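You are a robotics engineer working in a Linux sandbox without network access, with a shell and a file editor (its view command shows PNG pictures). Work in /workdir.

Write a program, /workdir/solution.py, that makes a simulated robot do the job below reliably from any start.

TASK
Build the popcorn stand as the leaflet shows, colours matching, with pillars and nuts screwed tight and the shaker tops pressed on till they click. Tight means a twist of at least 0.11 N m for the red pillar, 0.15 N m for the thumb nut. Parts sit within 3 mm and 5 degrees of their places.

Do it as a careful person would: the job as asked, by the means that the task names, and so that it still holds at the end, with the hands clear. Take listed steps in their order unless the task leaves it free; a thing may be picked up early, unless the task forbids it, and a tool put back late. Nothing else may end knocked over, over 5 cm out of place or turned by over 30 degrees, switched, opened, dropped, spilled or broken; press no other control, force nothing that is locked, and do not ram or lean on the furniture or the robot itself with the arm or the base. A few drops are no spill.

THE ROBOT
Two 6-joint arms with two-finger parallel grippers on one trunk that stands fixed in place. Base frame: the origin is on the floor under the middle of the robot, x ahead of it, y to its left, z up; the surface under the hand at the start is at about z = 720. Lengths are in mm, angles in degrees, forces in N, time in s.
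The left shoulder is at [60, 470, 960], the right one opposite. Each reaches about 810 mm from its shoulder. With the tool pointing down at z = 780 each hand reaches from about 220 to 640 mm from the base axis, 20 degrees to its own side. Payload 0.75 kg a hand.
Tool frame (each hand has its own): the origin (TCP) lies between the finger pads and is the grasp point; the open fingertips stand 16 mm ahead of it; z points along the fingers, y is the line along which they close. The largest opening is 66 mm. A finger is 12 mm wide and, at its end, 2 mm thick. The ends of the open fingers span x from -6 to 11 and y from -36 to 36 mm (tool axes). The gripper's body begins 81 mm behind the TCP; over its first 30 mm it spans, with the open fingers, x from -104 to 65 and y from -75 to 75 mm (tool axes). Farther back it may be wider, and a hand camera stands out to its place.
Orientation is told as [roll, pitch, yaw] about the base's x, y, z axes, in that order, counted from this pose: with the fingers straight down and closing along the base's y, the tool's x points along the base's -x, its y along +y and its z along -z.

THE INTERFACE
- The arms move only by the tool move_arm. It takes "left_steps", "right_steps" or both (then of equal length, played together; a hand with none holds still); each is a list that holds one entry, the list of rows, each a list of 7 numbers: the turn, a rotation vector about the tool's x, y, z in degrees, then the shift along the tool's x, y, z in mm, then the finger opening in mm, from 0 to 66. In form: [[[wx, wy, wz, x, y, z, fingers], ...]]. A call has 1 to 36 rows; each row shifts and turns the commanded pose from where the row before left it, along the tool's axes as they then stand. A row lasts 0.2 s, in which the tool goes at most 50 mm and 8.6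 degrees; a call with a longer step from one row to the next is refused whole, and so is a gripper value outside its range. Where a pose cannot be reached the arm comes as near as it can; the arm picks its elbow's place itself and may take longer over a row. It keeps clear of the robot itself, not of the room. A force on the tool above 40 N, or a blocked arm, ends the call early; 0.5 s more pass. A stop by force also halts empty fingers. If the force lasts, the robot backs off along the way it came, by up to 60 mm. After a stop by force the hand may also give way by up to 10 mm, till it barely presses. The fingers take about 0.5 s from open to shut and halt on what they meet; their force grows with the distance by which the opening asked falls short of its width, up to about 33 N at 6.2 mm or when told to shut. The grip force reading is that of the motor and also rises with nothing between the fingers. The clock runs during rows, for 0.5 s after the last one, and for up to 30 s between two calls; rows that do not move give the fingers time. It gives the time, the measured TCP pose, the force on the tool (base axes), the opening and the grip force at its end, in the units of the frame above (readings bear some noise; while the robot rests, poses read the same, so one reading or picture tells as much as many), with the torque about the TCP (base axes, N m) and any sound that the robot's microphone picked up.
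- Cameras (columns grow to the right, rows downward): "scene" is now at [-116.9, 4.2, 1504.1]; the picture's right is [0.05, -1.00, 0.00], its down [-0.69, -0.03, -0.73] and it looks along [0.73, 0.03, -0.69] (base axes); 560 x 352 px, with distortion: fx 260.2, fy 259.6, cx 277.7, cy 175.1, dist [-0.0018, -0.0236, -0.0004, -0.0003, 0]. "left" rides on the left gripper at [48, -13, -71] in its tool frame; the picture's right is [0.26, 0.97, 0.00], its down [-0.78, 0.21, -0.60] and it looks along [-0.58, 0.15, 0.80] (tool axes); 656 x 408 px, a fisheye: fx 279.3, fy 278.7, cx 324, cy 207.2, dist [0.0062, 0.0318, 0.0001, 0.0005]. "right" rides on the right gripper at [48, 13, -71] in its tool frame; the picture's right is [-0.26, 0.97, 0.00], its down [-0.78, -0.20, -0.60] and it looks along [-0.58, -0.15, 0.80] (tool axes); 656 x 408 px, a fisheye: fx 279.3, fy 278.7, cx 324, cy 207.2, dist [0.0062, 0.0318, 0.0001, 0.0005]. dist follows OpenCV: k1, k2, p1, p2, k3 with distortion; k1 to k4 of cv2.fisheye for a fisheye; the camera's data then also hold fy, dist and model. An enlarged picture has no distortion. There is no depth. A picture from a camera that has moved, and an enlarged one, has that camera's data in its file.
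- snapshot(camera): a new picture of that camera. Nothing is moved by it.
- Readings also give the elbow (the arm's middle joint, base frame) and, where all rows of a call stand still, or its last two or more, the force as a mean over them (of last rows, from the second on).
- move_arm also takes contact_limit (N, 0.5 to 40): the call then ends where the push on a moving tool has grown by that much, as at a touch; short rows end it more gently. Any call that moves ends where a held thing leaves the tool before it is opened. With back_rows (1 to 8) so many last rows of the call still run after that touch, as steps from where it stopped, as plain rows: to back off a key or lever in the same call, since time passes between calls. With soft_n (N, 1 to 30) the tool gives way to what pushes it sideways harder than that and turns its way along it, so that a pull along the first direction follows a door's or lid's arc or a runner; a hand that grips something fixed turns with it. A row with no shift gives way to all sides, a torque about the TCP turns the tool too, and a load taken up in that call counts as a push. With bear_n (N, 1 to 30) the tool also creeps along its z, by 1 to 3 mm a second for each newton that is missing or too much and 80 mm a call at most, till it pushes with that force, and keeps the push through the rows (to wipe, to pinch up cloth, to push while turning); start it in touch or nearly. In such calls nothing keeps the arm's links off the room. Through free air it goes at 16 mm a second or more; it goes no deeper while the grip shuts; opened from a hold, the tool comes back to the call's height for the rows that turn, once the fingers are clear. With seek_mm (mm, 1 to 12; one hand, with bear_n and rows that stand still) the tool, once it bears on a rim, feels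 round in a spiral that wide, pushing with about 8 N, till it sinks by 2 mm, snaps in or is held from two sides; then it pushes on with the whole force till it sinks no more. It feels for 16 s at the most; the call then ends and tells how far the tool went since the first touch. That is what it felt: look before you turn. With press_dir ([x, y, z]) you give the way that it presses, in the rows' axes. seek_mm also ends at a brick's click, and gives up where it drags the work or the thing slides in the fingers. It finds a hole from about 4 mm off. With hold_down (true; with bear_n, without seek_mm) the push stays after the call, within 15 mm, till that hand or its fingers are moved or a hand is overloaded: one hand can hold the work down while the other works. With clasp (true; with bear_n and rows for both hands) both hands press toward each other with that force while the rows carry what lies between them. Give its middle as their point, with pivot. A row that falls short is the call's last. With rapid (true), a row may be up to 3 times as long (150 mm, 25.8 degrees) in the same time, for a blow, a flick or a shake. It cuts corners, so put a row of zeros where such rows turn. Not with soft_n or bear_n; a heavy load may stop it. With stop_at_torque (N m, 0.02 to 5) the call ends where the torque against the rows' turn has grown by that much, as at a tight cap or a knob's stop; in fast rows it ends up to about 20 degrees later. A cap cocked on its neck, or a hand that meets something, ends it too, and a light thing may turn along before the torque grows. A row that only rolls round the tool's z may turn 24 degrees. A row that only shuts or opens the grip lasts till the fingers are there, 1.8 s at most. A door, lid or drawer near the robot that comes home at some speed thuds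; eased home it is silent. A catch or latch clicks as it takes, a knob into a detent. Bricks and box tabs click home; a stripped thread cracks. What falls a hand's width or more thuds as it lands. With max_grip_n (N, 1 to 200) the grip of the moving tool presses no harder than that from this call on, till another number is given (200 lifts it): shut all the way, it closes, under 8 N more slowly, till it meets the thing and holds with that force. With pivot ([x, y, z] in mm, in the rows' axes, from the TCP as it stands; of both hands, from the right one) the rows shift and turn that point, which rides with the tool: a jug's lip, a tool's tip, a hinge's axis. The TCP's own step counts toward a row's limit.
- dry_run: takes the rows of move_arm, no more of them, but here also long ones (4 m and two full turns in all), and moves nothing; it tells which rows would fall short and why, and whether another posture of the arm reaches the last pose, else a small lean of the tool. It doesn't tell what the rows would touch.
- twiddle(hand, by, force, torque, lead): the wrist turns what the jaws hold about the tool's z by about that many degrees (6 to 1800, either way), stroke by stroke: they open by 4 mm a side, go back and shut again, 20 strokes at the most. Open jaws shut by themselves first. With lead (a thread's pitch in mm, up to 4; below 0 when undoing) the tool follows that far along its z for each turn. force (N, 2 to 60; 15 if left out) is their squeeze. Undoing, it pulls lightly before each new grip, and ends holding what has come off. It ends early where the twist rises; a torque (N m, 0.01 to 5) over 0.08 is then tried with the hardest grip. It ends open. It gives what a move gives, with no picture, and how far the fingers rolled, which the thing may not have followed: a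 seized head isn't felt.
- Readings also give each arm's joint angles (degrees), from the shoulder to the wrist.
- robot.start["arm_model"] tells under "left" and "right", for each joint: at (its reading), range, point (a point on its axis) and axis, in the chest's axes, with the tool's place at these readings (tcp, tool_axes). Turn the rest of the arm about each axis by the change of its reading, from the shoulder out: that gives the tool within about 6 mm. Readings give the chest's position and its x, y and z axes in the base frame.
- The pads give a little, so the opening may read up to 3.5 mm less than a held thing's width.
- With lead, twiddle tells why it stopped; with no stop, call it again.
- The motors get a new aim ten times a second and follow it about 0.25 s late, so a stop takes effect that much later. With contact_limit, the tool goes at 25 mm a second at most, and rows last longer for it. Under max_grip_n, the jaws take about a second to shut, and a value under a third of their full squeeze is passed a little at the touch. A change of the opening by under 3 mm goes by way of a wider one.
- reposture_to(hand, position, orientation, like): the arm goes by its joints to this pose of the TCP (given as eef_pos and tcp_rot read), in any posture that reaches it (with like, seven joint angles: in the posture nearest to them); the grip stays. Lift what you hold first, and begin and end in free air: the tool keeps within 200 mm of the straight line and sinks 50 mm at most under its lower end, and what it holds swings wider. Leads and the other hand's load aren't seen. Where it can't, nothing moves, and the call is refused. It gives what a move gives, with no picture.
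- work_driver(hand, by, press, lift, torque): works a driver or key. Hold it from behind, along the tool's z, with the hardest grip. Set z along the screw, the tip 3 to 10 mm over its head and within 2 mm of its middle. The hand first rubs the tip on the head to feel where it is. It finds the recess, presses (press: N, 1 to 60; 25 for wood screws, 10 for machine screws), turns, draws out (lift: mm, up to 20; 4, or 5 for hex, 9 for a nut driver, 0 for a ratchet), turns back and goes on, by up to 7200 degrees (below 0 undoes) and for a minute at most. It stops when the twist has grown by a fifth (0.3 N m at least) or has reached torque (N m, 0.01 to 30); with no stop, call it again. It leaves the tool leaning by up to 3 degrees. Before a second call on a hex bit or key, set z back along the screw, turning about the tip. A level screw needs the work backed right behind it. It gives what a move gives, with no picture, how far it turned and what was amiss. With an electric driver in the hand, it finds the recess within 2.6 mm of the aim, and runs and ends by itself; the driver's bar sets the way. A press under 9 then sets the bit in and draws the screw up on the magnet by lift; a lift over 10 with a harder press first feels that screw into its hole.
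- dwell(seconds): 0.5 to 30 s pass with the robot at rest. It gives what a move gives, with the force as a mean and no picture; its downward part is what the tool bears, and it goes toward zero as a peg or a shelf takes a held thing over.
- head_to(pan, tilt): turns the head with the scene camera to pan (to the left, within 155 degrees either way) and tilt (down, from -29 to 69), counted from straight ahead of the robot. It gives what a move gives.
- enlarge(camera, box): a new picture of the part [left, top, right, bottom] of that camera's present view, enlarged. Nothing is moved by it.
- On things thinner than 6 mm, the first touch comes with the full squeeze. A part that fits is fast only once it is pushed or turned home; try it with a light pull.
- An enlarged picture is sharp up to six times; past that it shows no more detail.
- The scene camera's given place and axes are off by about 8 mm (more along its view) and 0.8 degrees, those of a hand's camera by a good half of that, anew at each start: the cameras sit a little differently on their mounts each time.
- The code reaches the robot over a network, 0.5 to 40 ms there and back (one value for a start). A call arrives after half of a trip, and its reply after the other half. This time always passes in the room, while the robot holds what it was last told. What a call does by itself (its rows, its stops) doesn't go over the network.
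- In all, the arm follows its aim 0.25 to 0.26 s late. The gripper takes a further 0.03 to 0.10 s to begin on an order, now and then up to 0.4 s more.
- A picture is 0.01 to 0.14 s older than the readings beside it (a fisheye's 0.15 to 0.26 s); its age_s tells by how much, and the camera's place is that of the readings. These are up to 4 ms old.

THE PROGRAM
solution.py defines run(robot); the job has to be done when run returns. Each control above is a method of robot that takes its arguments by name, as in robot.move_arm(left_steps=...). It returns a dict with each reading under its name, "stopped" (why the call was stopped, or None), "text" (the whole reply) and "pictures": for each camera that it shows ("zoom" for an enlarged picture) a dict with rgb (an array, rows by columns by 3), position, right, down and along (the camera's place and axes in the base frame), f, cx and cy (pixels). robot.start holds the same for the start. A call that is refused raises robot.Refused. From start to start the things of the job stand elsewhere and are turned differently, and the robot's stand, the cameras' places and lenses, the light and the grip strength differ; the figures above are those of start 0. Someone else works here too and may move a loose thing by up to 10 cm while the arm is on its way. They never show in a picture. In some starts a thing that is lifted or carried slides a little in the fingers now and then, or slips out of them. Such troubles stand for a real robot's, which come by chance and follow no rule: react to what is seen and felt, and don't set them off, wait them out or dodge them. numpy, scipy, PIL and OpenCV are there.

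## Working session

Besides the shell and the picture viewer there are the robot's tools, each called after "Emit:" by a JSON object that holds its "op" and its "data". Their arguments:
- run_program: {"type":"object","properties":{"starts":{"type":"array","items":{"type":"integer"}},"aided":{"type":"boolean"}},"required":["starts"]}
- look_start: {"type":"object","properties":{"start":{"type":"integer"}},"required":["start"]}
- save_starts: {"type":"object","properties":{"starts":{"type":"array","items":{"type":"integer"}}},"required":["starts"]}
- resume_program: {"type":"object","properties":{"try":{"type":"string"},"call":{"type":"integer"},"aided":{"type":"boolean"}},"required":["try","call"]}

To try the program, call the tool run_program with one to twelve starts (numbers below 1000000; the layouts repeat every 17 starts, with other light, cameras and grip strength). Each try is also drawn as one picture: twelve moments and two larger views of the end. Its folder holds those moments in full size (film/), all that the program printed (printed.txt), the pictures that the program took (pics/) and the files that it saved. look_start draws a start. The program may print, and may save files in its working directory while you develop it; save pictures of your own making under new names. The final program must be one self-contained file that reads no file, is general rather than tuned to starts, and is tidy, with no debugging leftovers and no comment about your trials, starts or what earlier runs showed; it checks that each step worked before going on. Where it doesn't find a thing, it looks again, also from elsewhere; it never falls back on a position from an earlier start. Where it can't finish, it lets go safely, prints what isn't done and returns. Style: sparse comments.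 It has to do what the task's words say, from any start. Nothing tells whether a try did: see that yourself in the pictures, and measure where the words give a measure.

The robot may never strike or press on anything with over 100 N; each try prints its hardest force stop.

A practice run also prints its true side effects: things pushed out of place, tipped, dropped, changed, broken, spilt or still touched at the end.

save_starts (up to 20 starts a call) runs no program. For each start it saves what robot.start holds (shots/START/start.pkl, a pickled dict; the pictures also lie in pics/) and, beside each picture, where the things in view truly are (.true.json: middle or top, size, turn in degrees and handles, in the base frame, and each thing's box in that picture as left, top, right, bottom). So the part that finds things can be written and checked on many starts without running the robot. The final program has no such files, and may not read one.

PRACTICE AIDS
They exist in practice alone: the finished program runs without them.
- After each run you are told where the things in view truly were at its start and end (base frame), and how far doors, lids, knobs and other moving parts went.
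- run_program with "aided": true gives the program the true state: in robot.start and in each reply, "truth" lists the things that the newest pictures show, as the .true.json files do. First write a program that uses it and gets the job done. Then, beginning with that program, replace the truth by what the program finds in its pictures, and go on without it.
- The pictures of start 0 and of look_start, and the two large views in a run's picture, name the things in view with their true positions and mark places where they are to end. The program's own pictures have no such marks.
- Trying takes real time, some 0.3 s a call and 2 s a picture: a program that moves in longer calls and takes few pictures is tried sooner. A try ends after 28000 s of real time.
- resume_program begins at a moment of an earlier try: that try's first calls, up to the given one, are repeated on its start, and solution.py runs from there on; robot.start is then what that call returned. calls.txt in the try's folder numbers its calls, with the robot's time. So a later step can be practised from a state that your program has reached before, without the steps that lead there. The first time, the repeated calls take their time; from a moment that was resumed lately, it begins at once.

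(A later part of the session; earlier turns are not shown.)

```bash
cd /workdir; cat src/d_plan.py
```

```text
# ---------------------------------------------------------------- planning

Grasp = namedtuple('Grasp', 'held opening width force cost')
Choice = namedtuple('Choice', 'cost arm grasp thing')
WORK_PLACE, WORK_YAW = vec(320, -35), -90.0
FLOORS = ('table', 'left board', 'right board')
# Where a round part can be held across: height, opening, width and a cost.
WAISTS = {PILLAR: [(29, 46, 24, 0)], NUT: [(12, 46, 24, 0)], TOP: [(11, 58, 37, 0)],
          SHAKER: [(37, 58, 37, 0), (59, 58, 31, 3)],
          TUB: [(52, OPEN, 53, 0), (70, OPEN, 56, 1), (16, 56, 46, 3)]}
HAND_BALLS = np.array([(x, y, -86, 14) for x in (-10, 10) for y in range(-66, 67, 22)] + [
    (56, -15, -81, 19), (35, -10, -88, 13), (-12, 0, -117, 32), (-55, 0, -125, 22),
    (-80, 0, -120, 22), (-100, 0, -114, 22), (0, 0, -160, 40), (0, 0, -200, 45)], float)


def hand_balls(arm, opening, held):
    """The hand and what it holds as rows of x, y, z and radius."""
    heights = (16, 10, 3, -5, -14, -24, -35, -45, -60, -75)
    points = [finger(heights, opening, side, (-1, 0, 1)) for side in (-1, 1)]
    points += [held.cloud] if held else []
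    return np.vstack([raised(np.vstack(points), 0), HAND_BALLS * [1, arm.sign, 1, 1]])


def gaps(arm, p, R, opening, things, held=None):
    """For each pose of the tool, how near the hand comes to any of the things."""
    balls = hand_balls(arm, opening, held)
    P = p[:, None] + balls[:, :3] @ np.swapaxes(R, 1, 2)
    gap = np.full(len(p), 80.0)
    for thing in things:
        near = thing.distance(p - 80 * R[..., 2]) < 230
        if near.any():
            gap[near] = np.minimum(gap[near], (thing.distance(P[near]) - balls[:, 3]).min(1))
    return gap


def tool_pose(held, p, R):
    """Where the tool is when the thing that it holds is at (p, R)."""
    R = R @ held.R.T
    return p - R @ held.p, R


def grasps(thing, final):
    """The ways to hold a thing, best first; final ones are fit for mounting it."""
    shape, ways = thing.shape, []

    def add(place, R, depth, opening, width, cost, force=200, across=PAD_X):
        held = thing.at(np.zeros(3), np.eye(3)).within(place - R @ vec(across, 0, depth), R)
        ways.append(Grasp(held, opening, width, force, cost))

    flips = DOWN @ rz([0, 180])
    depths = {8: 0, 10.5: 0.8} if final else {8: 0, 10.5: 0.8, 13: 4}
    if shape is BASE:
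        for x, lean, flip in product((-33, 33), range(-40, 41, 10), flips):
            add(vec(x, POCKET_Y, 14.5 + abs(lean) / 10), rz(90) @ ry(lean) @ flip,
                16, 50, 27, abs(lean) / 12)
    elif shape is RACK:
        for flip in flips:
            add(vec(-33, 0, 4), rz(90) @ flip, 12, 35, 11, 0)
    elif shape is SIGN:
        for lean, depth, flip in product((50, 55, 60), (6, 17.8), flips):
            add(vec(0, 35.5, 0), rx(lean - 90) @ rz(90) @ flip, depth, OPEN, 59,
                (lean - 50) / 30 + depth / 6)
        for x, flip in product((-45, 0), flips):
            add(vec(x, 82, 0), rx(-90) @ flip, 8, 30, 4, 5)
    elif shape is TUB and final:
        for flip in flips:
            add(vec(0, 27.6, 76), rx(-5.4) @ flip, 8, 36, 3, 0, 15)
    else:
        for (height, opening, width, cost), lean, depth in product(
                WAISTS[shape][:1 if final else None], [0] if final else range(-175, 181, 5), depths):
            add(Z * height, ry(lean) @ DOWN, depth, opening, width,
                cost + abs(lean) / 30 + depths[depth], 15 if shape is TUB else 200, PAD_X if lean else 0)
    return sorted(ways, key=lambda grasp: grasp.cost)


def snug(grasp):
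    """The same grasp with the fingers opening only a little."""
    return grasp._replace(opening=min(grasp.opening, grasp.width + 12))


def rests(shape):
    """The turns in which a part is put down, the preferred one first."""
    if isinstance(shape, Plate):
        return [(np.eye(3), range(0, 360, 15))]
    return [(np.eye(3), (0,)), (lying(shape, 180), (-30, 0, 30))]


class Planner:
    """Knows where things are and finds poses and paths between them."""

    def __init__(self, arms):
        self.arms = self.left, self.right = arms
        self.things = {}
        self.mounted, self.keep_out, self.due = set(), [], None

    def note(self, *things):
        self.things.update((thing.name, thing) for thing in things)

    def others(self, *names):
        return [thing for name, thing in self.things.items() if name not in names]

    def choose(self, arm, grasp, thing, shifts=np.zeros((1, 3)), costs=0.0, yaws=(0,),
               roll=None, skip=(), rise=15):
        """The best way for the hand to be on a thing, shifted and turned; None if none."""
        spins = np.arange(0, 360, 10) if isinstance(thing.shape, Round) else [0]
        turns = (rz(yaws)[:, None] @ thing.R @ rz(spins)).reshape(-1, 3, 3)
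        axes = turns @ grasp.held.R.T
        turns = turns[(axes[:, 2, 2] < -0.3) & (abs(axes[:, 2, 1]) < 0.72)]
        M = np.tile(turns, (len(shifts), 1, 1))
        P = np.repeat(thing.middle + shifts, len(turns), 0) - M @ thing.shape.middle
        p, R = tool_pose(grasp.held, P, M)
        q = arm.inverse(p, R)
        cost = np.repeat(costs + np.zeros(len(shifts)), len(turns)) + grasp.cost
        cost += 6 * abs(R[:, 2, 1]) + 2 * (1 + R[:, 2, 2]) + ~arm.reaches(q, 6)
        cost += abs(q[:, 5] - arm.q[5]) / 400 if roll is None else abs(q[:, 5] - roll) / 60
        above, behind = arm.inverse(p + rise * Z, R), arm.inverse(p - 45 * R[..., 2], R)
        swerve = np.maximum(abs(above - q), abs(behind - q))[:, [3, 5]].max(1)
        cost += swerve / 30
        fine = np.flatnonzero(arm.reaches(q, 2) & arm.reaches(above) & arm.reaches(behind) & (swerve < 45))
        fine = fine[np.argsort(cost[fine])[:120]]
        if not len(fine):
            return None
        p, R, P, M, cost = p[fine], R[fine], P[fine], M[fine], cost[fine]
        solids, back = self.others(thing.name, *FLOORS, *skip), -R[..., 2]
        gap = np.min([gaps(arm, p + way, R, grasp.opening, solids)
                      for way in (3 * Z, 25 * back, 55 * back, 25 * Z, 55 * Z)], 0)
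        low = gaps(arm, p, R, grasp.opening, [self.things[name] for name in FLOORS])
        own = gaps(arm, -np.outer([0, 8, 16, 25], Z), np.tile(np.eye(3), (4, 1, 1)),
                   grasp.opening, [grasp.held]).min()
        cost += np.maximum(16 - gap, 0) ** 2 / 40
        if arm.held:
            cost[(gap < 1) | (low < -6)] = np.inf
        else:
            cost[(gap < 3) | (low < (-1 if thing.shape is SIGN else 1.2)) | (own < 0.9)] = np.inf
        i = cost.argmin()
        return Choice(cost[i], arm, grasp, thing.at(P[i], M[i])) if cost[i] < np.inf else None

    def ways_to_take(self, arms, thing, final=False, skip=()):
        ways = [self.choose(arm, grasp, thing, skip=skip)
                for arm in arms for grasp in grasps(thing, final)]
        return sorted(filter(None, ways), key=lambda way: way.cost)

    def way_to_put(self, arm, grasp, taker, turn, yaws=(0,)):
        """The best free place, within easy reach of `taker`, to put a thing down so turned."""
        thing = rested(grasp.held.at(np.zeros(3), turn), 0)
        thing = thing.at(thing.p - thing.middle * [1, 1, 0])
        radius = norm(thing.cloud[:, :2]).max()
        P = grid(range(280, 640, 15), range(-620, 540, 15), [0])
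        floors = floor_under(P[:, None] + raised(circle(0, 0, radius + 8, 12), 0), self.others())
        P[:, 2] = floors.max(1)
        room = np.min([other.distance(P + 15 * Z) - radius for other in
                       self.others(thing.name, *FLOORS) + self.keep_out], 0)
        reach = norm((P - taker.origin)[:, :2])
        fine = (np.ptp(floors, axis=1) == 0) & (room > 22) & (reach > 250) & (reach < 565)
        costs = np.maximum(70 - room, 0) / 20 + abs(reach - 400) / 300
        costs += np.maximum(200 - self.things['wall'].distance(P), 0) / 50
        P, costs = P[fine], costs[fine]
        if thing.name == self.due and radius < 15:
            corner = self.things['base'].place(vec(-110 * taker.sign, POCKET_Y, BASE.top))
            P, costs = np.vstack([P, corner]), np.r_[costs, 0]
        return self.choose(arm, grasp, thing, P + 7 * Z * (thing.shape is SIGN), costs, yaws)

    def way_to_shift(self, thing, taker, skip=()):
        """How to take a thing and put it down where it is easier for `taker` to get."""
        takes = self.ways_to_take(self.arms, thing, skip=skip)
        for turn, yaws in rests(thing.shape):
            best = np.inf, None
            for take in takes:
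                if take.cost + take.grasp.cost < best[0] - 0.7:
                    put = self.way_to_put(take.arm, take.grasp, taker, turn, yaws)
                    if put and take.cost + put.cost < best[0]:
                        best = take.cost + put.cost, (take, put)
            if best[1]:
                return best[1]
        return None

    def way_to_mount(self, arm, grasp, seat):
        under = ['base', 'rack'] + [seat.name.replace('top', 'shaker')]
        return self.choose(arm, snug(grasp), seat, roll=-135 if seat.shape in TIGHT else None,
                           skip=under[:1 if seat.shape is SHAKER else 3], rise=SEATS[seat.name].entry + 22)

    def way_to_drag(self, path):
        """The grip that takes the base farthest along the path, and how many poses that is."""
        poses = np.array([base.p for base in path]), np.array([base.R for base in path])
        options = []
        for way in self.ways_to_take(self.arms, path[0]):
            p, R = tool_pose(way.grasp.held, *poses)
            q = way.arm.inverse(p, R)
            solids = self.others('base', *FLOORS, *self.mounted)
            fine = way.arm.reaches(q, 3) & (gaps(way.arm, p, R, way.grasp.opening, solids) > 10)
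            options.append((way, 1 + np.cumprod(fine[1:] & (abs(np.diff(q, axis=0)).max(1) < 20)).sum()))
        options = [option for option in options if option[1] > 1]
        if not options:
            raise Setback('the base cannot be reached')
        return max(options, key=lambda option: option[1] + 5 * (option[1] == len(path)) - option[0].cost)

    def route(self, arm, goal, margin=28.0):
        """Joint angles that lead up, over everything and down to the goal."""
        (a, A), (b, B) = arm.forward(arm.q), arm.forward(goal)
        solids, balls = self.others(), hand_balls(arm, arm.opening, arm.held)
        hang = max((balls[:, 3] - balls[:, :3] @ R[2]).max() for R in (A, B))
        least = TABLE + 108 + hang if norm((a - b)[:2]) > 50 else min(a[2], b[2])
        best = -np.inf, None
        for higher, inward in product(range(0, 200, 25), (0, 12, 26)):
            up, down = arm.rise(arm.q, least + higher), arm.rise(goal, least + higher)
            over = arm.arc(up[-1], down[-1], -inward * arm.sign)
            path = np.vstack([up, over, down[-2::-1]])
            P, R = arm.forward(path)
            gap = gaps(arm, P, R, max(arm.opening, arm.width), solids, arm.held)
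            wanted = np.minimum(norm((P - a)[:, :2]) / 3 + min(gap[0], margin / 2) - 3,
                                norm((P - b)[:, :2]) / 3 + min(gap[-1], margin / 2) - 3)
            spare = (gap - np.minimum(wanted, margin)).min()
            best = max(best, (spare, path[1:]), key=lambda option: option[0])
            if spare >= 0:
                break
        if best[0] < -8:
            raise Setback('there is no free way for the arm')
        return best[1]

    def viewpoints(self, arm, target, near, far, slant, margin):
        """Random joint angles from which the hand camera sees the target, and its places."""
        random, n, gaze = np.random.default_rng(0), 5000, ry(-19) @ Z
        way = unit(random.normal(Z, [slant, slant, 0], (n, 3)))
        R = swing(gaze, -way) @ rot(gaze * random.uniform(-180, 180, (n, 1)))
        eye = target + way * random.uniform(near, far, (n, 1))
        p = eye - R @ (CAMERA * [1, arm.sign, 1])
        q = arm.inverse(p, R)
        fine = arm.reaches(q, 6) & (R[:, 2, 2] < -0.55) & (p[:, 2] > TABLE + 110 + margin) & (p[:, 0] > 250)
        fine[fine] = gaps(arm, p[fine], R[fine], OPEN, self.others(), arm.held) > margin
        if not fine.any():
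            raise Setback('no place to look from')
        return q[fine], eye[fine]

    def varied_views(self, arm, target, count):
        """A round of viewpoints that differ as much as they can in every joint."""
        q, _ = self.viewpoints(arm, target, 230, 480, 0.5, 70)
        spaced = q / [12, 15, 25, 25, 25, 70]
        picked = [norm(spaced - spaced.mean(0)).argmin()]
        while len(picked) < count:
            picked.append(norm(spaced[:, None] - spaced[picked]).min(1).argmax())
        return sorted(q[picked], key=lambda q: q[5])

    def base_path(self):
        """Poses that lead the base out from between the boards, round, and to the work place."""
        base, yaw = self.things['base'], heading(self.things['base'].R[:, 0])
        middle = np.mean([self.things[name].p[1] for name in FLOORS[1:]])
        turn = wrap(WORK_YAW - yaw)
        marks = [(*base.p[:2], yaw), (*WORK_PLACE, yaw + turn)]
        if abs(turn) > 12:
            marks[1:1] = [(362, middle, yaw), (362, middle, yaw + turn)]
        if marks[-2][0] > WORK_PLACE[0] + 20 and abs(middle - WORK_PLACE[1]) > 30:
            marks[-1:-1] = [(WORK_PLACE[0], middle, yaw + turn)]
        path = [base]
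        for a, b in zip(np.array(marks), np.array(marks[1:])):
            for x, y, yaw in np.linspace(a, b, int(norm((b - a) / [10, 10, 3.5])) + 2)[1:]:
                path.append(base.at(vec(x, y, base.p[2]), rz(yaw)))
        return path
```

```bash
cd /workdir; cat src/e_handle.py
```

```text
# ---------------------------------------------------------------- handling

SEEN = 0.42


class Handler(Planner):
    """Looks at things, takes them and puts them down."""

    def __init__(self, robot):
        super().__init__([Arm(robot, 'left'), Arm(robot, 'right')])
        self.robot = robot
        self.scene_error = np.zeros(6)
        self.parts = {thing.name: thing for thing in round_parts()}
        self.sure, self.takers = set(), {}

    def go(self, arm, q, margin=28.0):
        self.park(self.arms[arm is self.left])
        self.travel(arm, q, margin)

    def travel(self, arm, q, margin=28.0):
        if arm.adrift or (abs(arm.lag()) - FRICTION).max() > 1:
            arm.anchor()
        self.move(arm, self.route(arm, q, margin))

    def move(self, arm, path):
        last = path[-2] if len(path) > 1 else arm.q
        if not arm.follow(np.vstack([path[:-1], 0.3 * last + 0.7 * path[-1], path[-1]])):
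            raise Setback(arm.stopped)

    @staticmethod
    def rest_place(arm):
        return vec(250, 430 * arm.sign, 1080)

    def parked(self, arm):
        return norm(arm.p - self.rest_place(arm)) < 40

    def park(self, arm):
        if not self.parked(arm):
            self.travel(arm, arm.inverse(self.rest_place(arm), DOWN))

    def look(self, arm):
        """A picture of the hand camera, taken when the arm has come to rest."""
        for _ in range(4):
            before = arm.raw
            arm.send([arm.aim])
            if abs(arm.raw - before).max() < 0.15:
                break
        view = hand_view(arm, self.robot.snapshot(camera=arm.side)['pictures'][arm.side])
        log_view(view, arm)
        return view

    def look_at(self, arm, target, count, distance, slant=0):
        """Yields pictures of a place from above, each from another side."""
        q, eyes = self.viewpoints(arm, target, distance, distance + 90, 0.4, 25)
        ways = unit(eyes - target)
        cost = abs(between(ways, Z) - slant) / 20 + norm(eyes - target) / 60
        for _ in range(count):
            i = (cost + abs(q - arm.q).max(1) / 90).argmin()
            self.go(arm, q[i])
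            yield self.look(arm)
            cost += np.maximum(30 - between(ways, ways[i]), 0) / 5

    def survey(self):
        """A view of the whole table from the scene camera."""
        for arm in self.arms:
            self.park(arm)
        self.robot.head_to(pan=0, tilt=45)
        self.robot.dwell(seconds=0.5)

        def view(picture):
            return View(picture, picture['position'] + self.scene_error[:3],
                        rot(self.scene_error[3:]) @ camera_axes(picture))

        def starts(values, size, limit):
            low, high = max(values.min(), 0), min(values.max(), limit)
            return np.linspace(low, high - size, int((high - low) / (0.92 * size)) + 1)

        whole = view(self.robot.snapshot(camera='scene')['pictures']['scene'])
        u, v = whole.project(grid(*np.linspace(*AREA, 20).T, [TABLE, TABLE + 90])).T
        high = int(0.55 * np.ptp(v))
        wide, zooms = int(1.6 * high), []
        for top in starts(v, high, whole.mask.shape[0]):
            for left in starts(u[abs(v - top - high / 2) < high / 2], wide, whole.mask.shape[1]):
                box = [int(left), int(top), int(left) + wide, int(top) + high]
                zooms.append(view(self.robot.enlarge(camera='scene', box=box)['pictures']['zoom']))
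        top = overhead(zooms)
        log_view(top, None)
        return top

    def nearest_arm(self, place):
        return self.left if place[1] > 0 else self.right

    def lose(self, thing):
        self.parts[thing.name] = thing
        self.things.pop(thing.name, None)
        self.sure.discard(thing.name)

    def spot(self, views, name, centre=None, reach=0):
        """Searches pictures for a part and notes it; tells whether it was there."""
        thing, known = self.things.get(name) or self.parts[name], self.others(name)
        area = AREA if centre is None else (centre[:2] - reach, centre[:2] + reach)
        found, score = thing, 0
        if name in self.things:
            found, score = self.refit(views, thing, leeway(thing, known, 4), 150)
            score *= max(may_be(found, view) * min(2 * shown(found, view, known), 1) for view in views)
        if score < 0.75:
            find = find_round if isinstance(thing.shape, Round) else find_flat
            found, score = max((found, score), find(views, thing, known, area), key=lambda f: f[1])
        log_spot(self, views, thing, known, area, found, score)
        there = score > (0.55 if thing.shape is NUT and centre is not None else SEEN)
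        if there:
            self.note(found)
        return there

    def inspect(self, name, reach=24, count=1):
        """Takes a close look at a part where it was last, and at its neighbours."""
        thing = self.things.get(name) or self.parts[name]
        arm = self.nearest_arm(thing.middle)
        views = list(self.look_at(arm, thing.middle, count, 170 + reach + thing.shape.size / 2,
                                  28 if thing.shape in (TUB, SHAKER) else 0))
        if not self.spot(views, name, thing.middle, reach):
            self.lose(thing)
            return False
        self.sure.add(name)
        for other in self.others(*self.sure):
            if isinstance(other.shape, Round) and norm(other.middle - thing.middle) < 130:
                if shown(other, views[0], self.others(other.name)) > 0.7:
                    self.spot(views, other.name, other.middle, 24)
        return True

    def locate(self, name):
        """Makes sure where a part is, looking ever farther afield."""
        if name in self.sure or name in self.things and self.inspect(name):
            return self.things[name]
        if self.parts[name].p.any() and self.inspect(name, 130, 2) and self.inspect(name):
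            return self.things[name]
        if self.spot([self.survey()], name) and self.inspect(name):
            return self.things[name]
        places = grid((720, 540, 340), (420, 250, 50, -150, -330, -490), [TABLE])
        side = 1 if self.parts[name].shape in (PILLAR, NUT, SIGN, RACK) else -1
        for place in sorted(places, key=lambda place: side * place[1] < 0):
            with suppress(Setback):
                views = list(self.look_at(self.nearest_arm(place), place, 1, 290))
                if self.spot(views, name, place, 150) and self.inspect(name, count=2):
                    return self.things[name]
        raise Setback(f'the {name} is nowhere to be seen')

    def refit(self, views, thing, spread, tries=120, **options):
        """Fits a thing anew where it is thought to be; the base is sought with all that is on it."""
        riders = sorted(self.mounted) if thing.shape is BASE and tries else []
        known = self.others(thing.name, *FLOORS, *riders)
        known += [arm.held.moved(arm.p, arm.R) for arm in self.arms
                  if arm.held and arm.held.name != thing.name]
        stack = Stack([part.within(thing.p, thing.R) for part in (thing, *map(self.things.get, riders))])
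        found, score = fit(Thing('', stack, thing.p, thing.R), views, spread, known, tries=tries, **options)
        log_fit(self, views, thing, spread, known, dict(options, tries=tries), thing.at(found.p, found.R), score)
        return thing.at(found.p, found.R), score

    def check_hold(self, arm, view, doubt=0.5):
        """Measures how the part lies in the fingers, allowing for a slide."""
        thing = arm.grasp.held.moved(arm.p, arm.R)
        rock = 3 if thing.shape in (RACK, TUB) else 0.4
        options = dict(frame=arm.R, pivot=arm.p + 8 * arm.R[:, 2])
        found, score = self.refit([view], thing, doubt * vec(1.2, 0.7, 1.2, rock, 2, rock), **options)
        slid = False
        if score < 0.8:
            other, better = self.refit([view], thing, (3, 0.7, 5, rock, 15, rock), 600, **options)
            if slid := better > score + 0.1:
                found, score = other, better
        if score < 0.35:
            raise Setback(f'the {thing.name} is not in the hand as it should be')
        arm.held = found.within(arm.p, arm.R)
        if slid or doubt == 1:
            arm.grasp = arm.grasp._replace(held=arm.held)

    def grip(self, way):
        """Goes to a thing, looks at it on the way in, and shuts the fingers on it."""
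        _, arm, grasp, thing = way
        p, R = tool_pose(grasp.held, thing.p, thing.R)
        arm.opening, views = OPEN, []
        self.go(arm, arm.inverse(p - 65 * R[:, 2], R, 12))
        for back, shift in ((30, 4), (0, 2)):
            views.append(self.look(arm))
            spread = leeway(thing, self.others(), shift)
            found, _ = self.refit(views, thing, spread)
            if likeness(found, views[-1:], self.others(thing.name, *FLOORS)) < 0.3:
                self.lose(thing)
                raise Setback(f'the {thing.name} is no longer where it was')
            level = spread[3] <= 1 and thing.shape is not SIGN and found.tilt < 5
            thing = found.at(found.p, swing(found.R[:, 2], Z) @ found.R) if level else found
            p, R = tool_pose(grasp.held, thing.p, thing.R)
            if back:
                arm.slide(p - back * R[:, 2], R, 15)
                arm.settle(p - back * R[:, 2], R, 2, height=4, turn=2)
                if norm(p - back * R[:, 2] - arm.p) > 7:
                    raise Setback(f'the hand does not get to the {thing.name}')
        self.note(thing)
        self.sure.discard(thing.name)
        arm.fingers(grasp.opening, max_grip_n=grasp.force)
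        if not arm.slide(p + Z, R, 8):
            raise Setback(arm.stopped)
        arm.settle(p, R, 0.8, height=1.0, turn=1.5)
        if norm(arm.p - p) > 5:
            raise Setback(f'the fingers did not get round the {thing.name}')
        arm.fingers(0)
        if not -4 < arm.width - grasp.width < 3:
            arm.fingers(grasp.opening)
            raise Setback(f'the fingers did not shut on the {thing.name}')
        held = thing.within(arm.p, arm.R)
        arm.held = grasp.held.at(grasp.held.p + (held.middle - grasp.held.middle) * [1, 0, 1])
        arm.grasp = grasp._replace(held=arm.held, width=arm.width)
        arm.slipped = False
        self.lose(thing)

    def take(self, way):
        self.grip(way)
        self.lift(way.arm)
        self.check_hold(way.arm, self.look(way.arm), 1)

    def lift(self, arm):
        rise = np.outer([2, 5, 9, 14, 20, 28, 38, 50], Z)
        self.move(arm, arm.inverse(arm.p + rise, np.tile(arm.R, (len(rise), 1, 1)), 12))

    def still_holds(self, arm):
        return not arm.slipped and abs(arm.width - arm.grasp.width) < 8

    def release(self, arm, opening=None):
        """Opens the hand, notes where the part is, and backs away."""
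        thing = arm.held.moved(arm.p, arm.R)
        arm.ease()
        arm.fingers(opening or arm.grasp.opening)
        arm.held = None
        self.note(thing)
        self.withdraw(arm)
        return thing

    def withdraw(self, arm):
        back = np.outer([4, 10, 20, 35, 55], -arm.R[:, 2])
        self.move(arm, arm.inverse(arm.p + back, np.tile(arm.R, (len(back), 1, 1)), 12))

    def put(self, arm, thing):
        """Sets the held thing down in the given pose."""
        p, R = tool_pose(arm.held, thing.p, thing.R)
        self.go(arm, arm.inverse(p + 20 * Z, R, 12))
        arm.slide(p + 4 * Z, R, 6)
        arm.lower(p - 2 * Z, R, push=4.5)
        self.release(arm)

    def set_aside(self, arm, taker):
        """Puts the held thing down at a free place, standing if that can be done."""
        grasp = arm.grasp._replace(held=arm.held)
        for turn, yaws in [*rests(arm.held.shape), (arm.R @ arm.held.R, range(0, 360, 30))]:
            way = self.way_to_put(arm, grasp, taker, turn, yaws)
            if way:
                return self.put(arm, way.thing)
        raise Setback(f'there is no place to put the {arm.held.name}')

    def shift(self, name, taker, waiting=()):
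        """Moves a part to a handier place, or else first whatever is in its way."""
        thing = self.locate(name)
        way = None if thing.shape is RACK else self.way_to_shift(thing, taker)
        log('  shift', name, way and (way[0].arm.side, round(way[0].cost, 1), way[1].thing.middle.round(), round(way[1].thing.tilt)))
        if way:
            self.take(way[0])
            return self.set_aside(way[0].arm, taker)
        return self.make_room(thing, lambda skip: self.way_to_shift(thing, taker, skip), waiting)

    def make_room(self, thing, possible, waiting=()):
        """Moves away one of the neighbours without which something would be possible."""
        near = [other for other in self.others(thing.name, *waiting)
                if other.name in self.takers and other.name not in self.mounted
                and other.shape is not RACK and norm(other.middle - thing.middle) < 260]
        names = [other.name for other in sorted(near, key=lambda other: other.middle[0])]
        for skip in [*combinations(names, 1), *combinations(names, 2), names]:
            if skip and possible(skip):
                self.keep_out.append(self.things[skip[0]])
                try:
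                    return self.shift(skip[0], self.takers[skip[0]], (thing.name, *waiting))
                finally:
                    self.keep_out.pop()
        self.sure.discard(thing.name)
        raise Setback(f'the {thing.name} cannot be reached')

    def fetch(self, name, seat):
        """Brings a part into the hand that mounts it, held as is needed for that."""
        arm = self.takers[name]

        def ways(skip=()):
            return [way for way in self.ways_to_take([arm], thing, True, skip)
                    if self.way_to_mount(arm, way.grasp, seat)]

        for _ in range(6):
            thing = self.locate(name)
            found = ways()
            if found:
                return self.take(found[0])
            if isinstance(thing.shape, Round):
                self.shift(name, arm)
            else:
                self.make_room(thing, ways)
        raise Setback(f'the {name} cannot be taken')
```

```bash
cd /workdir; cat src/f_build.py; cat src/dbg.py; cat build.py
```

```text
# ---------------------------------------------------------------- building

ATTEMPTS = 7
WRIST_FRICTION = 0.1
WORK_ZONE = Block(-160, -130, 0, 160, 100, 100)


def firm(twists):
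    """The highest twist that two readings in a row have reached."""
    return max(map(min, twists, twists[1:]), default=0)


class Builder(Handler):
    """Carries out the leaflet's steps."""

    def __init__(self, robot):
        super().__init__(robot)
        self.takers = {name: getattr(self, seat.side) for name, seat in SEATS.items()}
        self.begun, self.fast, self.cleared = set(), set(), Counter()

    def get_bearings(self):
        """Finds everything, and calibrates the arms and cameras on the base."""
        self.things, self.scene_error = {}, np.zeros(6)
        top = self.survey()
        base, score = find_plate(top, Thing('base', BASE, TABLE * Z), range(0, 360, 4),
                                 (290, -260), (660, 200))
        log('   found base', base.p, heading(base.R[:, 0]), score)
        if score < SEEN:
            raise Setback('the base is nowhere to be seen')
        self.note(base, *find_fixtures(top))
        shots = []
        for arm in self.arms:
            for q in self.varied_views(arm, base.middle, 9):
                self.go(arm, q, 60)
                view = self.look(arm)
                shots.append((arm, arm.raw, view))
        base, error, scores = calibrate(self.arms, shots, top, base)
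        log_calibration(self, shots, top, base, scores)
        if np.median(scores.reshape(2, -1), axis=1).min() < 0.55:
            for arm in self.arms:
                arm.correct(np.zeros(18))
            raise Setback('the cameras could not be calibrated')
        self.scene_error = error
        self.note(base, *find_fixtures(top))
        self.sure.add('base')
        for name in self.parts:
            self.spot([top], name)
        for kind in ('pillar', 'nut'):
            pair = [self.things.pop(name) for name in list(self.things) if name.endswith(kind)]
            for side, thing in zip(STUDS, sorted(pair, key=lambda thing: -thing.p[1])):
                thing.name = f'{side} {kind}'
                self.note(thing)

    def seat(self, name):
        """A part as it sits on the finished stand."""
        base, thing = self.things['base'], self.things.get(name) or self.parts[name]
        return thing.at(SEATS[name].place, rx(90 * (thing.shape is SIGN))).moved(base.p, base.R)

    def note_stand(self, base):
        self.note(base.at(vec(*base.p[:2], TABLE), rz(heading(base.R[:, 0]))))
        self.note(*map(self.seat, self.begun & set(self.things)))

    def place_base(self, slack=1.0):
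        """Slides the base to where both arms reach it, clearing its way first."""
        for _ in range(20):
            self.note_stand(self.locate('base'))
            path = self.base_path()
            zone = Thing('zone', WORK_ZONE, path[-1].p, path[-1].R)
            there = (norm(path[0].p - path[-1].p) < 12 * slack
                     and between(path[0].R[:, 0], path[-1].R[:, 0]) < 3 * slack)
            self.keep_out = [zone] if there else [zone, *path[:2:-2]]
            blockers = [thing for thing in self.others(*self.begun)
                        if isinstance(thing.shape, Round) and self.cleared[thing.name] < 3
                        and min(pose.distance(thing.cloud).min() for pose in self.keep_out) < 18]
            if there and (slack > 1 or not blockers):
                return
            if blockers:
                name = min(blockers, key=lambda thing: thing.middle[0]).name
                self.cleared[name] += 1
                self.shift(name, self.takers[name])
            else:
                self.drag(path)
        raise Setback('the base does not come to its place')

    def drag(self, path):
        """Slides the base along as much of the path as one grip allows."""
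        way, count = self.way_to_drag(path)
        log('  drag', way.arm.side, count, 'of', len(path))
        arm = way.arm
        self.grip(way)
        q = np.array([arm.inverse(*tool_pose(arm.held, pose.p, pose.R)) for pose in path[1:count]])
        going, ahead = arm.follow(q, free=False), 0
        for _ in range(2):
            ahead = ahead + np.clip(0.7 * (q[-1] - arm.q), -4, 4)
            going = going and arm.follow([q[-1] + ahead], free=False)
        self.release(arm)

    def sight(self, view, name):
        """A part's seat as it shows in a picture."""
        base, score = self.refit([view], self.things['base'], (3, 3, 1, 0.3, 0.3, 1), 250,
                                 pivot=self.seat(name).p)
        if score < 0.3:
            self.sure.discard('base')
            raise Setback('the stand is no longer where it was')
        self.note_stand(base)
        level, guide = self.things['base'], self.things[SEATS[name].guide]
        seat = self.seat(name).within(guide.p, guide.R)
        guide = guide.within(level.p, level.R).moved(base.p, base.R)
        found, score = self.refit([view], guide, (1, 1, 0.5, 0.2, 0.2, 0.3), 0, pivot=guide.place(seat.p))
        guide = found if score > 0.55 else guide
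        return seat.moved(guide.p, guide.R)

    def aim(self, arm, name):
        """The pose of the tool in which the part that it holds is on its seat."""
        view = self.look(arm)
        self.check_hold(arm, view)
        seat, R = self.sight(view, name), arm.R @ arm.held.R
        turn = seat.R if isinstance(seat.shape, Plate) else swing(R[:, 2], seat.R[:, 2]) @ R
        return tool_pose(arm.held, seat.p, turn)

    def insert(self, arm, name):
        """Brings the held part over its seat and tries until it goes on or in."""
        shape, (_, _, _, entry, rest) = arm.held.shape, SEATS[name]
        way = self.way_to_mount(arm, arm.grasp._replace(held=arm.held), self.seat(name))
        if not way:
            raise Setback(f'the {name} cannot be mounted as it is held')
        p, R = tool_pose(arm.held, way.thing.p, way.thing.R)
        self.go(arm, arm.inverse(p + (entry + 22) * Z, R))
        self.begun.add(name)
        arm.heard = ''
        p, R = self.aim(arm, name)
        scatter = self.things['base'].R * ([0.2, 0.4, 0] if shape is SIGN else [0.4, 0.4, 0])
        drop = entry if shape is RACK else min(entry - rest, 10)
        for attempt in range(30):
            arm.slide(p + (entry + 4) * Z, R, 6)
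            p, R = self.aim(arm, name)
            p = p + scatter @ rz(68.75 * attempt)[:, 1] * np.sqrt(attempt) * (attempt % 2 == 0)
            log('  insert', name, attempt, p)
            arm.settle(p + (entry + 2) * Z, R, 1.2 if shape is TUB else 0.5, arm.held.p, 1,
                       0.2 if shape is RACK else 1)
            left = arm.lower(p + (entry - drop - 2) * Z, R, push=9 if shape is TOP else 4) - 2
            if left < min(drop / 2, 4):
                return
        raise Setback(f'the {name} does not go into its place')

    def push_home(self, arm, name):
        shape, left = arm.held.shape, (arm.held.moved(arm.p, arm.R).p - self.seat(name).p)[2]
        arm.lower(arm.p - (left + 4) * Z, arm.R, 2.5 if shape is SIGN else 4, 4)
        if shape is SIGN:
            self.straighten(arm, name)
        if shape is TOP:
            arm.press(16)
        if shape is not TOP or arm.clicked():
            self.fast.add(name)
        self.release(arm, snug(arm.grasp).opening)

    def straighten(self, arm, name):
        """Lets the sign go upright; it has play in its slot."""
        height = arm.p[2] + 1
        for _ in range(6):
            p, R = self.aim(arm, name)
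            arm.settle(vec(*p[:2], height), R, 0.5, height=1, turn=0.7)
            arm.fingers(arm.grasp.opening)
            found, _, lean = self.on_seat(self.look(arm), name)
            if not found or lean < 3:
                return
            arm.fingers(0)

    def stroke(self, arm, wanted, stiff):
        """Turns the part once; tells whether it has grown stiff and whether it took the twist."""
        def stopped_at(torque, turn, step):
            return not arm.roll(turn, turn / 360, step, stop_at_torque=torque) and 'torque' in arm.stopped

        if stiff and stopped_at(wanted + 0.01, 24, 4):
            log('  stroke test passed')
            return True, True
        if not stopped_at(0.12, max(135 - arm.q[5], 10), 14) and arm.twist() < 0.17:
            return False, False
        twists = []
        while len(twists) < 6 and firm(twists) < wanted + WRIST_FRICTION:
            arm.roll(4)
            twists.append(arm.twist())
        log('  stroke', vec(*twists))
        return True, firm(twists) >= wanted + WRIST_FRICTION

    def screw(self, arm, name):
        """Turns the held part home, centring the fingers on it anew for each stroke."""
        part, seat, opening = arm.held.moved(arm.p, arm.R), self.seat(name), snug(arm.grasp).opening
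        height = seat.p[2] + WAISTS[part.shape][0][0] + 10
        arm.held, stiff = None, False
        self.note(seat)
        for _ in range(14):
            stiff, tight = self.stroke(arm, TIGHT[part.shape], stiff)
            arm.ease()
            arm.fingers(opening)
            if tight:
                self.fast.add(name)
                break
            R = swing(arm.R[:, 2], -Z) @ arm.R @ rz(-135 - arm.q[5])
            arm.roll(-135 - arm.q[5], arm.p[2] - height)
            part = seat.at(vec(*arm.p[:2], max(part.p[2] - 0.75, seat.p[2])))
            part, score = self.refit([self.look(arm)], part, (2.5, 2.5, 1, 0.5, 0.5, 0))
            if score < 0.35:
                break
            arm.settle(vec(*part.p[:2], height), R, 0.8, height=1, turn=5)
            arm.fingers(0)
        base = self.things['base']
        self.note_stand(base.at(base.p + part.p - seat.p))
        arm.fingers(opening)
        self.withdraw(arm)

    def on_seat(self, view, name):
        """A part as it is seen on or near its seat, or None; its offset and its lean."""
        seat = self.sight(view, name)
        fits = [self.refit([view], seat.at(seat.p + height * Z), spread) for height, spread in (
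            (0, (1.5, 1.5, 1.5, 3, 3, 0.5)), (min(SEATS[name].entry, 14) / 2, (2, 2, 4, 5, 5, 1)))]
        found, score = fits[int(fits[1][1] > fits[0][1] + 0.1)]
        score *= 1 if seat.shape is NUT else may_be(found, view)
        offset, lean = found.middle - seat.middle, between(found.R[:, 2], seat.R[:, 2])
        log('  on seat', name, round(score, 2), offset, lean.round(1))
        return found if score > 0.45 else None, offset, lean

    def glances(self, arm, place):
        """Yields a picture from where the hand is, if it is near, and then from other sides."""
        if norm(arm.p - place) < 150:
            yield self.look(arm)
        arm.opening = OPEN
        yield from self.look_at(arm, place, 2, 190, 25)

    def confirm(self, arm, name):
        """Makes sure that a part is in its place; tells whether it is also home and fast."""
        seat, seen = self.seat(name), None
        spare = 0 if name in self.fast else SEATS[name].rest + 2
        self.note(seat)
        if name in self.fast and seat.shape in TIGHT:
            return True
        for view in self.glances(arm, seat.middle):
            found, offset, lean = self.on_seat(view, name)
            if found and max(norm(offset[:2]), abs(offset[2]) - spare) < 3.5 and lean < 4 + spare:
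                return name in self.fast
            if found and isinstance(seat.shape, Plate) and offset[2] < 2.5 and lean < 9:
                return seat.shape is RACK
            seen = found or seen
        self.begun.discard(name)
        self.fast.discard(name)
        self.lose(rested(seat, TABLE))
        self.note(*filter(None, [seen]))
        raise Setback(f'the {name} is not in its place')

    def regain(self, arm, name):
        """Grips a part that is in its place."""
        seat = self.seat(name)
        way = next(filter(None, (self.way_to_mount(arm, g, seat) for g in grasps(seat, True))), None)
        if not way:
            raise Setback(f'the place of the {name} cannot be reached')
        self.grip(way)

    def mount(self, name):
        self.place_base(2.5)
        self.due, arm = name, self.takers[name]
        if name not in self.begun:
            self.fetch(name, self.seat(name))
            self.insert(arm, name)
        elif not self.confirm(arm, name):
            self.regain(arm, name)
        if arm.held:
            (self.screw if arm.held.shape in TIGHT else self.push_home)(arm, name)
            if not self.confirm(arm, name):
                raise Setback(f'the {name} is not home and fast')
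        self.mounted.add(name)
        self.sure.add(name)

    def review(self):
        """Looks the stand over and takes back the parts that no longer seem to be in place."""
        doubtful = {name for name in self.mounted if self.things[name].shape not in (RACK, *TIGHT)}
        self.right.opening = OPEN
        for view in self.look_at(self.right, self.things['base'].middle + 50 * Z, 3, 240, 25):
            for name in sorted(doubtful):
                found, offset, lean = self.on_seat(view, name)
                if found and norm(offset) < 3.5 and lean < 4:
                    doubtful.remove(name)
            if not doubtful:
                break
        log('  doubtful', doubtful)
        self.mounted -= doubtful

    def recover(self):
        """Frees the hands after a setback, and doubts where things are."""
        self.sure &= self.mounted
        for arm in self.arms:
            if arm.held and not self.still_holds(arm):
                self.lose(rested(arm.held.moved(arm.p, arm.R), TABLE))
                arm.held = None
            if arm.held:
                self.begun.discard(arm.held.name)
                self.lift(arm)
                self.set_aside(arm, self.takers[arm.held.name])
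            elif arm.opening < OPEN and not self.parked(arm):
                arm.ease()
                arm.fingers(max(arm.opening, arm.width + 12))
                self.withdraw(arm)
            arm.adrift = True

    def persist(self, step, *arguments):
        for attempt in range(ATTEMPTS):
            try:
                if attempt:
                    self.recover()
                log_step(self, step.__name__, *arguments)
                return step(*arguments)
            except (Setback, self.robot.Refused) as setback:
                log_setback(self, setback)
                if attempt == ATTEMPTS - 1:
                    raise

    def build(self):
        self.persist(self.get_bearings)
        self.persist(self.place_base)
        self.mount_all()
        self.persist(self.review)
        self.mount_all()

    def mount_all(self):
        for name in SEATS:
            if name not in self.mounted:
                self.persist(self.mount, name)


def run(robot):
    builder = Builder(robot)
    try:
        builder.build()
    except (Setback, robot.Refused) as setback:
        missing = ', '.join(name for name in SEATS if name not in builder.mounted)
        print(f'Stopped because {setback}. Not mounted: {missing}.')
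        with suppress(Setback, robot.Refused):
            builder.recover()
    for arm in builder.arms:
        with suppress(Setback, robot.Refused):
            builder.park(arm)

import pickle, time, sys, traceback, base64
LOG = open('log.txt', 'w'); REC = open('rec.pkl', 'wb'); T0 = time.time()
np.set_printoptions(precision=2, suppress=True, linewidth=220)
G = dict(n=0, t=0, truth=[], setbacks=[])
def log(*a): print(*a, file=LOG, flush=True)
KNOWN = ('stopped', 'text', 't', 'truth', 'pictures', 'chest position', 'chest axes', 'head pan, tilt')
SH = dict(BASE=BASE, RACK=RACK, SIGN=SIGN, BOARD=BOARD, LEAFLET=LEAFLET, PILLAR=PILLAR, NUT=NUT, TUB=TUB, SHAKER=SHAKER, TOP=TOP)
TN = {'blue tub': 'blue striped', 'red tub': 'red striped', 'yellow tub': 'yellow striped', 'blue shaker': 'salt', 'yellow shaker': 'cheese', 'red shaker': 'chilli', 'blue top': 'blue shaker top', 'red top': 'red shaker top', 'yellow top': 'yellow shaker top'}
def pack(x):
    if isinstance(x, Thing):
        s = next((k for k in SH if SH[k] is x.shape), None) or tuple(np.r_[x.shape.middle - x.shape.half, x.shape.middle + x.shape.half])
        return {'T': (x.name, s, x.p, x.R, x.colour)}
    if isinstance(x, View): return {'V': x.id}
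    if isinstance(x, Grasp): return {'G': pack(list(x))}
    if isinstance(x, dict): return {k: pack(v) for k, v in x.items()}
    if isinstance(x, (list, tuple)): return [pack(v) for v in x]
    return x
def unpack(x):
    if isinstance(x, dict):
        if 'T' in x:
            n, s, p, R, c = x['T']; return Thing(n, SH[s] if isinstance(s, str) else Block(*s), p, R, c)
        if 'G' in x: return Grasp(*unpack(x['G']))
        return {k: unpack(v) for k, v in x.items()}
    return [unpack(v) for v in x] if isinstance(x, list) else x
def rec(kind, **k): pickle.dump(pack(dict(k, kind=kind, n=G['n'])), REC); REC.flush()
def true_of(thing):
    c = [t for t in G['truth'] if TN.get(thing.name, thing.name.split()[-1]) in t['name']]
    return min(c, key=lambda t: norm(thing.middle - t['centre'])) if c else None
def err(thing):
    t = true_of(thing)
    if not t: return ''
    d = thing.middle + 5.5 * Z * (thing.shape is BASE) - t['centre']
    return 'ERR %s tilt %s' % (d.round(1), t['tilt']) + (' yaw %.1f' % wrap(heading(thing.R[:, 0]) - t['yaw']) if isinstance(thing.shape, Plate) else '')
def log_move(A, n):
    r = A.reply; f = sys._getframe(2); names = []
    while f and len(names) < 2:
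        if f.f_code.co_name not in ('follow', 'send', 'move'): names.append(f.f_code.co_name)
        f = f.f_back
    x = {k: v for k, v in r.items() if k not in KNOWN and not k.startswith(('left_', 'right_')) and 'joints allow' not in k and k != 'stops so far'}
    log('    .', G['n'], A.side[0], '<'.join(names), n, 't', r['t'], 'p', A.p.round(1), 'z', np.degrees(A.R[:2, 2]).round(1), 'q6 %.0f' % A.q[5], 'F', A.force, 'T', A.torque, 'w', A.width, r[A.side + '_grasp_force'], r['stopped'] or '', x or '')
    rec('move', side=A.side, who=names, aim=A.aim, raw=A.raw, bias=A.bias, force=A.force, torque=A.torque, p=A.p, R=A.R, width=A.width)
def log_view(view, A):
    view.id = G['n']
    if A: rec('view', side=A.side, raw=A.raw, eye=view.eye, Rc=view.R, p=A.p, R=A.R, width=A.width, errors=A.errors, truth=G['truth'])
    else:
        cv2.imwrite('top%d.png' % view.id, view.rgb[..., ::-1]); rec('top', eye=view.eye, Rc=view.R, f=view.focus[0], c=view.centre, truth=G['truth'])
def log_calibration(B, shots, top, base, scores):
    log('  calibrated', scores, base.p, err(base)); rec('cal', top=top, eye=top.eye, Rc=top.R, base=base, shots=[s[2] for s in shots], errors=[a.errors for a in B.arms])
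def log_spot(B, views, thing, known, area, found, score):
    log('  spot', G['n'], thing.name, '%.2f' % score, found.middle.round(1), 'tilt %.0f' % found.tilt, err(found))
    rec('spot', views=views, thing=thing, known=known, area=area, found=found, score=score, true=true_of(found))
def log_fit(B, views, thing, spread, known, options, found, score):
    who = sys._getframe(2).f_code.co_name
    log('   fit', G['n'], who, thing.name, '%.2f' % score, 'd', (found.middle - thing.middle).round(1), 'r', rotvec(found.R @ thing.R.T).round(1), err(found))
    rec('fit', who=who, views=views, thing=thing, spread=spread, known=known, options=options, found=found, score=score, true=true_of(found))
def log_setback(B, e):
    log('SETBACK', G['n'], e); G['setbacks'].append('%d %s' % (G['n'], e))
    if len(G['setbacks']) > G.get('most', 8): raise KeyboardInterrupt
def log_step(B, *a):
    log('STEP', G['n'], 't', G['t'], 'real', round(time.time() - T0), *a)
    rec('state', step=a, B={k: v for k, v in vars(B).items() if k not in ('robot', 'arms', 'left', 'right', 'takers', 'get_bearings', 'build')},
        arms=[{k: v for k, v in vars(A).items() if k not in ('robot', 'reply')} for A in B.arms])
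    if a[-1] == G.get('until'): raise KeyboardInterrupt
class Counted:
    def __init__(s, robot): s.r = robot; s.start = dict(robot.start); s.Refused = robot.Refused; G['truth'] = s.start.get('truth', [])
    def __getattr__(s, k):
        def call(**kw):
            r = getattr(s.r, k)(**kw); G['n'] += 1; G['t'] = r.get('t', G['t']); G['truth'] = r.get('truth', []); return r
        return call
real_run, real_init = run, Builder.__init__
def run(robot):
    robot = Counted(robot)
    if G.get('state'):
        S = unpack(pickle.loads(base64.b64decode(G['state']))); G['n'] = S['n']
        robot.start['pictures'] = {s: dict(right=X, down=Y, along=Z) for s in ('left', 'right')}
        if 'left_eef_pos' not in robot.start: robot.start.update({k: v for k, v in robot.dwell(seconds=0.5).items() if k != 'pictures'})
        def init(B, r):
            real_init(B, r); vars(B).update(S['B'])
            for A, a in zip(B.arms, S['arms']): vars(A).update(a, adrift=True)
            def get_bearings(): pass
            B.get_bearings = get_bearings
            if G.get('test'): B.build = lambda: G['test'](B)
        Builder.__init__ = init
    try: real_run(robot)
    except KeyboardInterrupt: pass
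    except Exception: log(traceback.format_exc()); print(traceback.format_exc()[-300:])
    log('END', G['n'], G['t'], round(time.time() - T0)); print('t', G['t'], G['setbacks'])
"""build.py final | dev [until=NAME] [most=N] [from=RUN:STEPNAME|RUN:call] [test=file]"""
import sys,glob,re,pickle,base64,ast
src=''.join(open(f).read() for f in sorted(glob.glob('/workdir/src/[a-z]_*.py')))
def records(run):
    with open(glob.glob('/workdir/runs/%s*'%run)[0]+'/rec.pkl','rb') as f:
        while True:
            try: yield pickle.load(f)
            except EOFError: return
if __name__=='__main__':
  if sys.argv[1]=='final':
    src=''.join(l for l in src.splitlines(True) if not re.match(r'\s*log(_\w+)?\(',l) and '#dbg' not in l)
    print('long lines',[i+1 for i,l in enumerate(src.splitlines()) if len(l)>104])
  else:
    src+=open('/workdir/src/dbg.py').read()
    for k,v in (a.split('=') for a in sys.argv[2:]):
        if k=='from':
            run,at=v.split(':'); r=next(r for r in records(run) if r['kind']=='state' and at in(r['step'][-1],str(r['n'])))
            print('resume at call',r['n']); src+='G["state"]=%r\n'%base64.b64encode(pickle.dumps(r))
        elif k=='test': src+=open(v).read()+'\nG["test"]=test\n'
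        else: src+='G[%r]=%r\n'%(k,int(v) if v.isdigit() else v)
  ast.parse(src); open('/workdir/solution.py','w').write(src); print(len(src.splitlines()),'lines')
```

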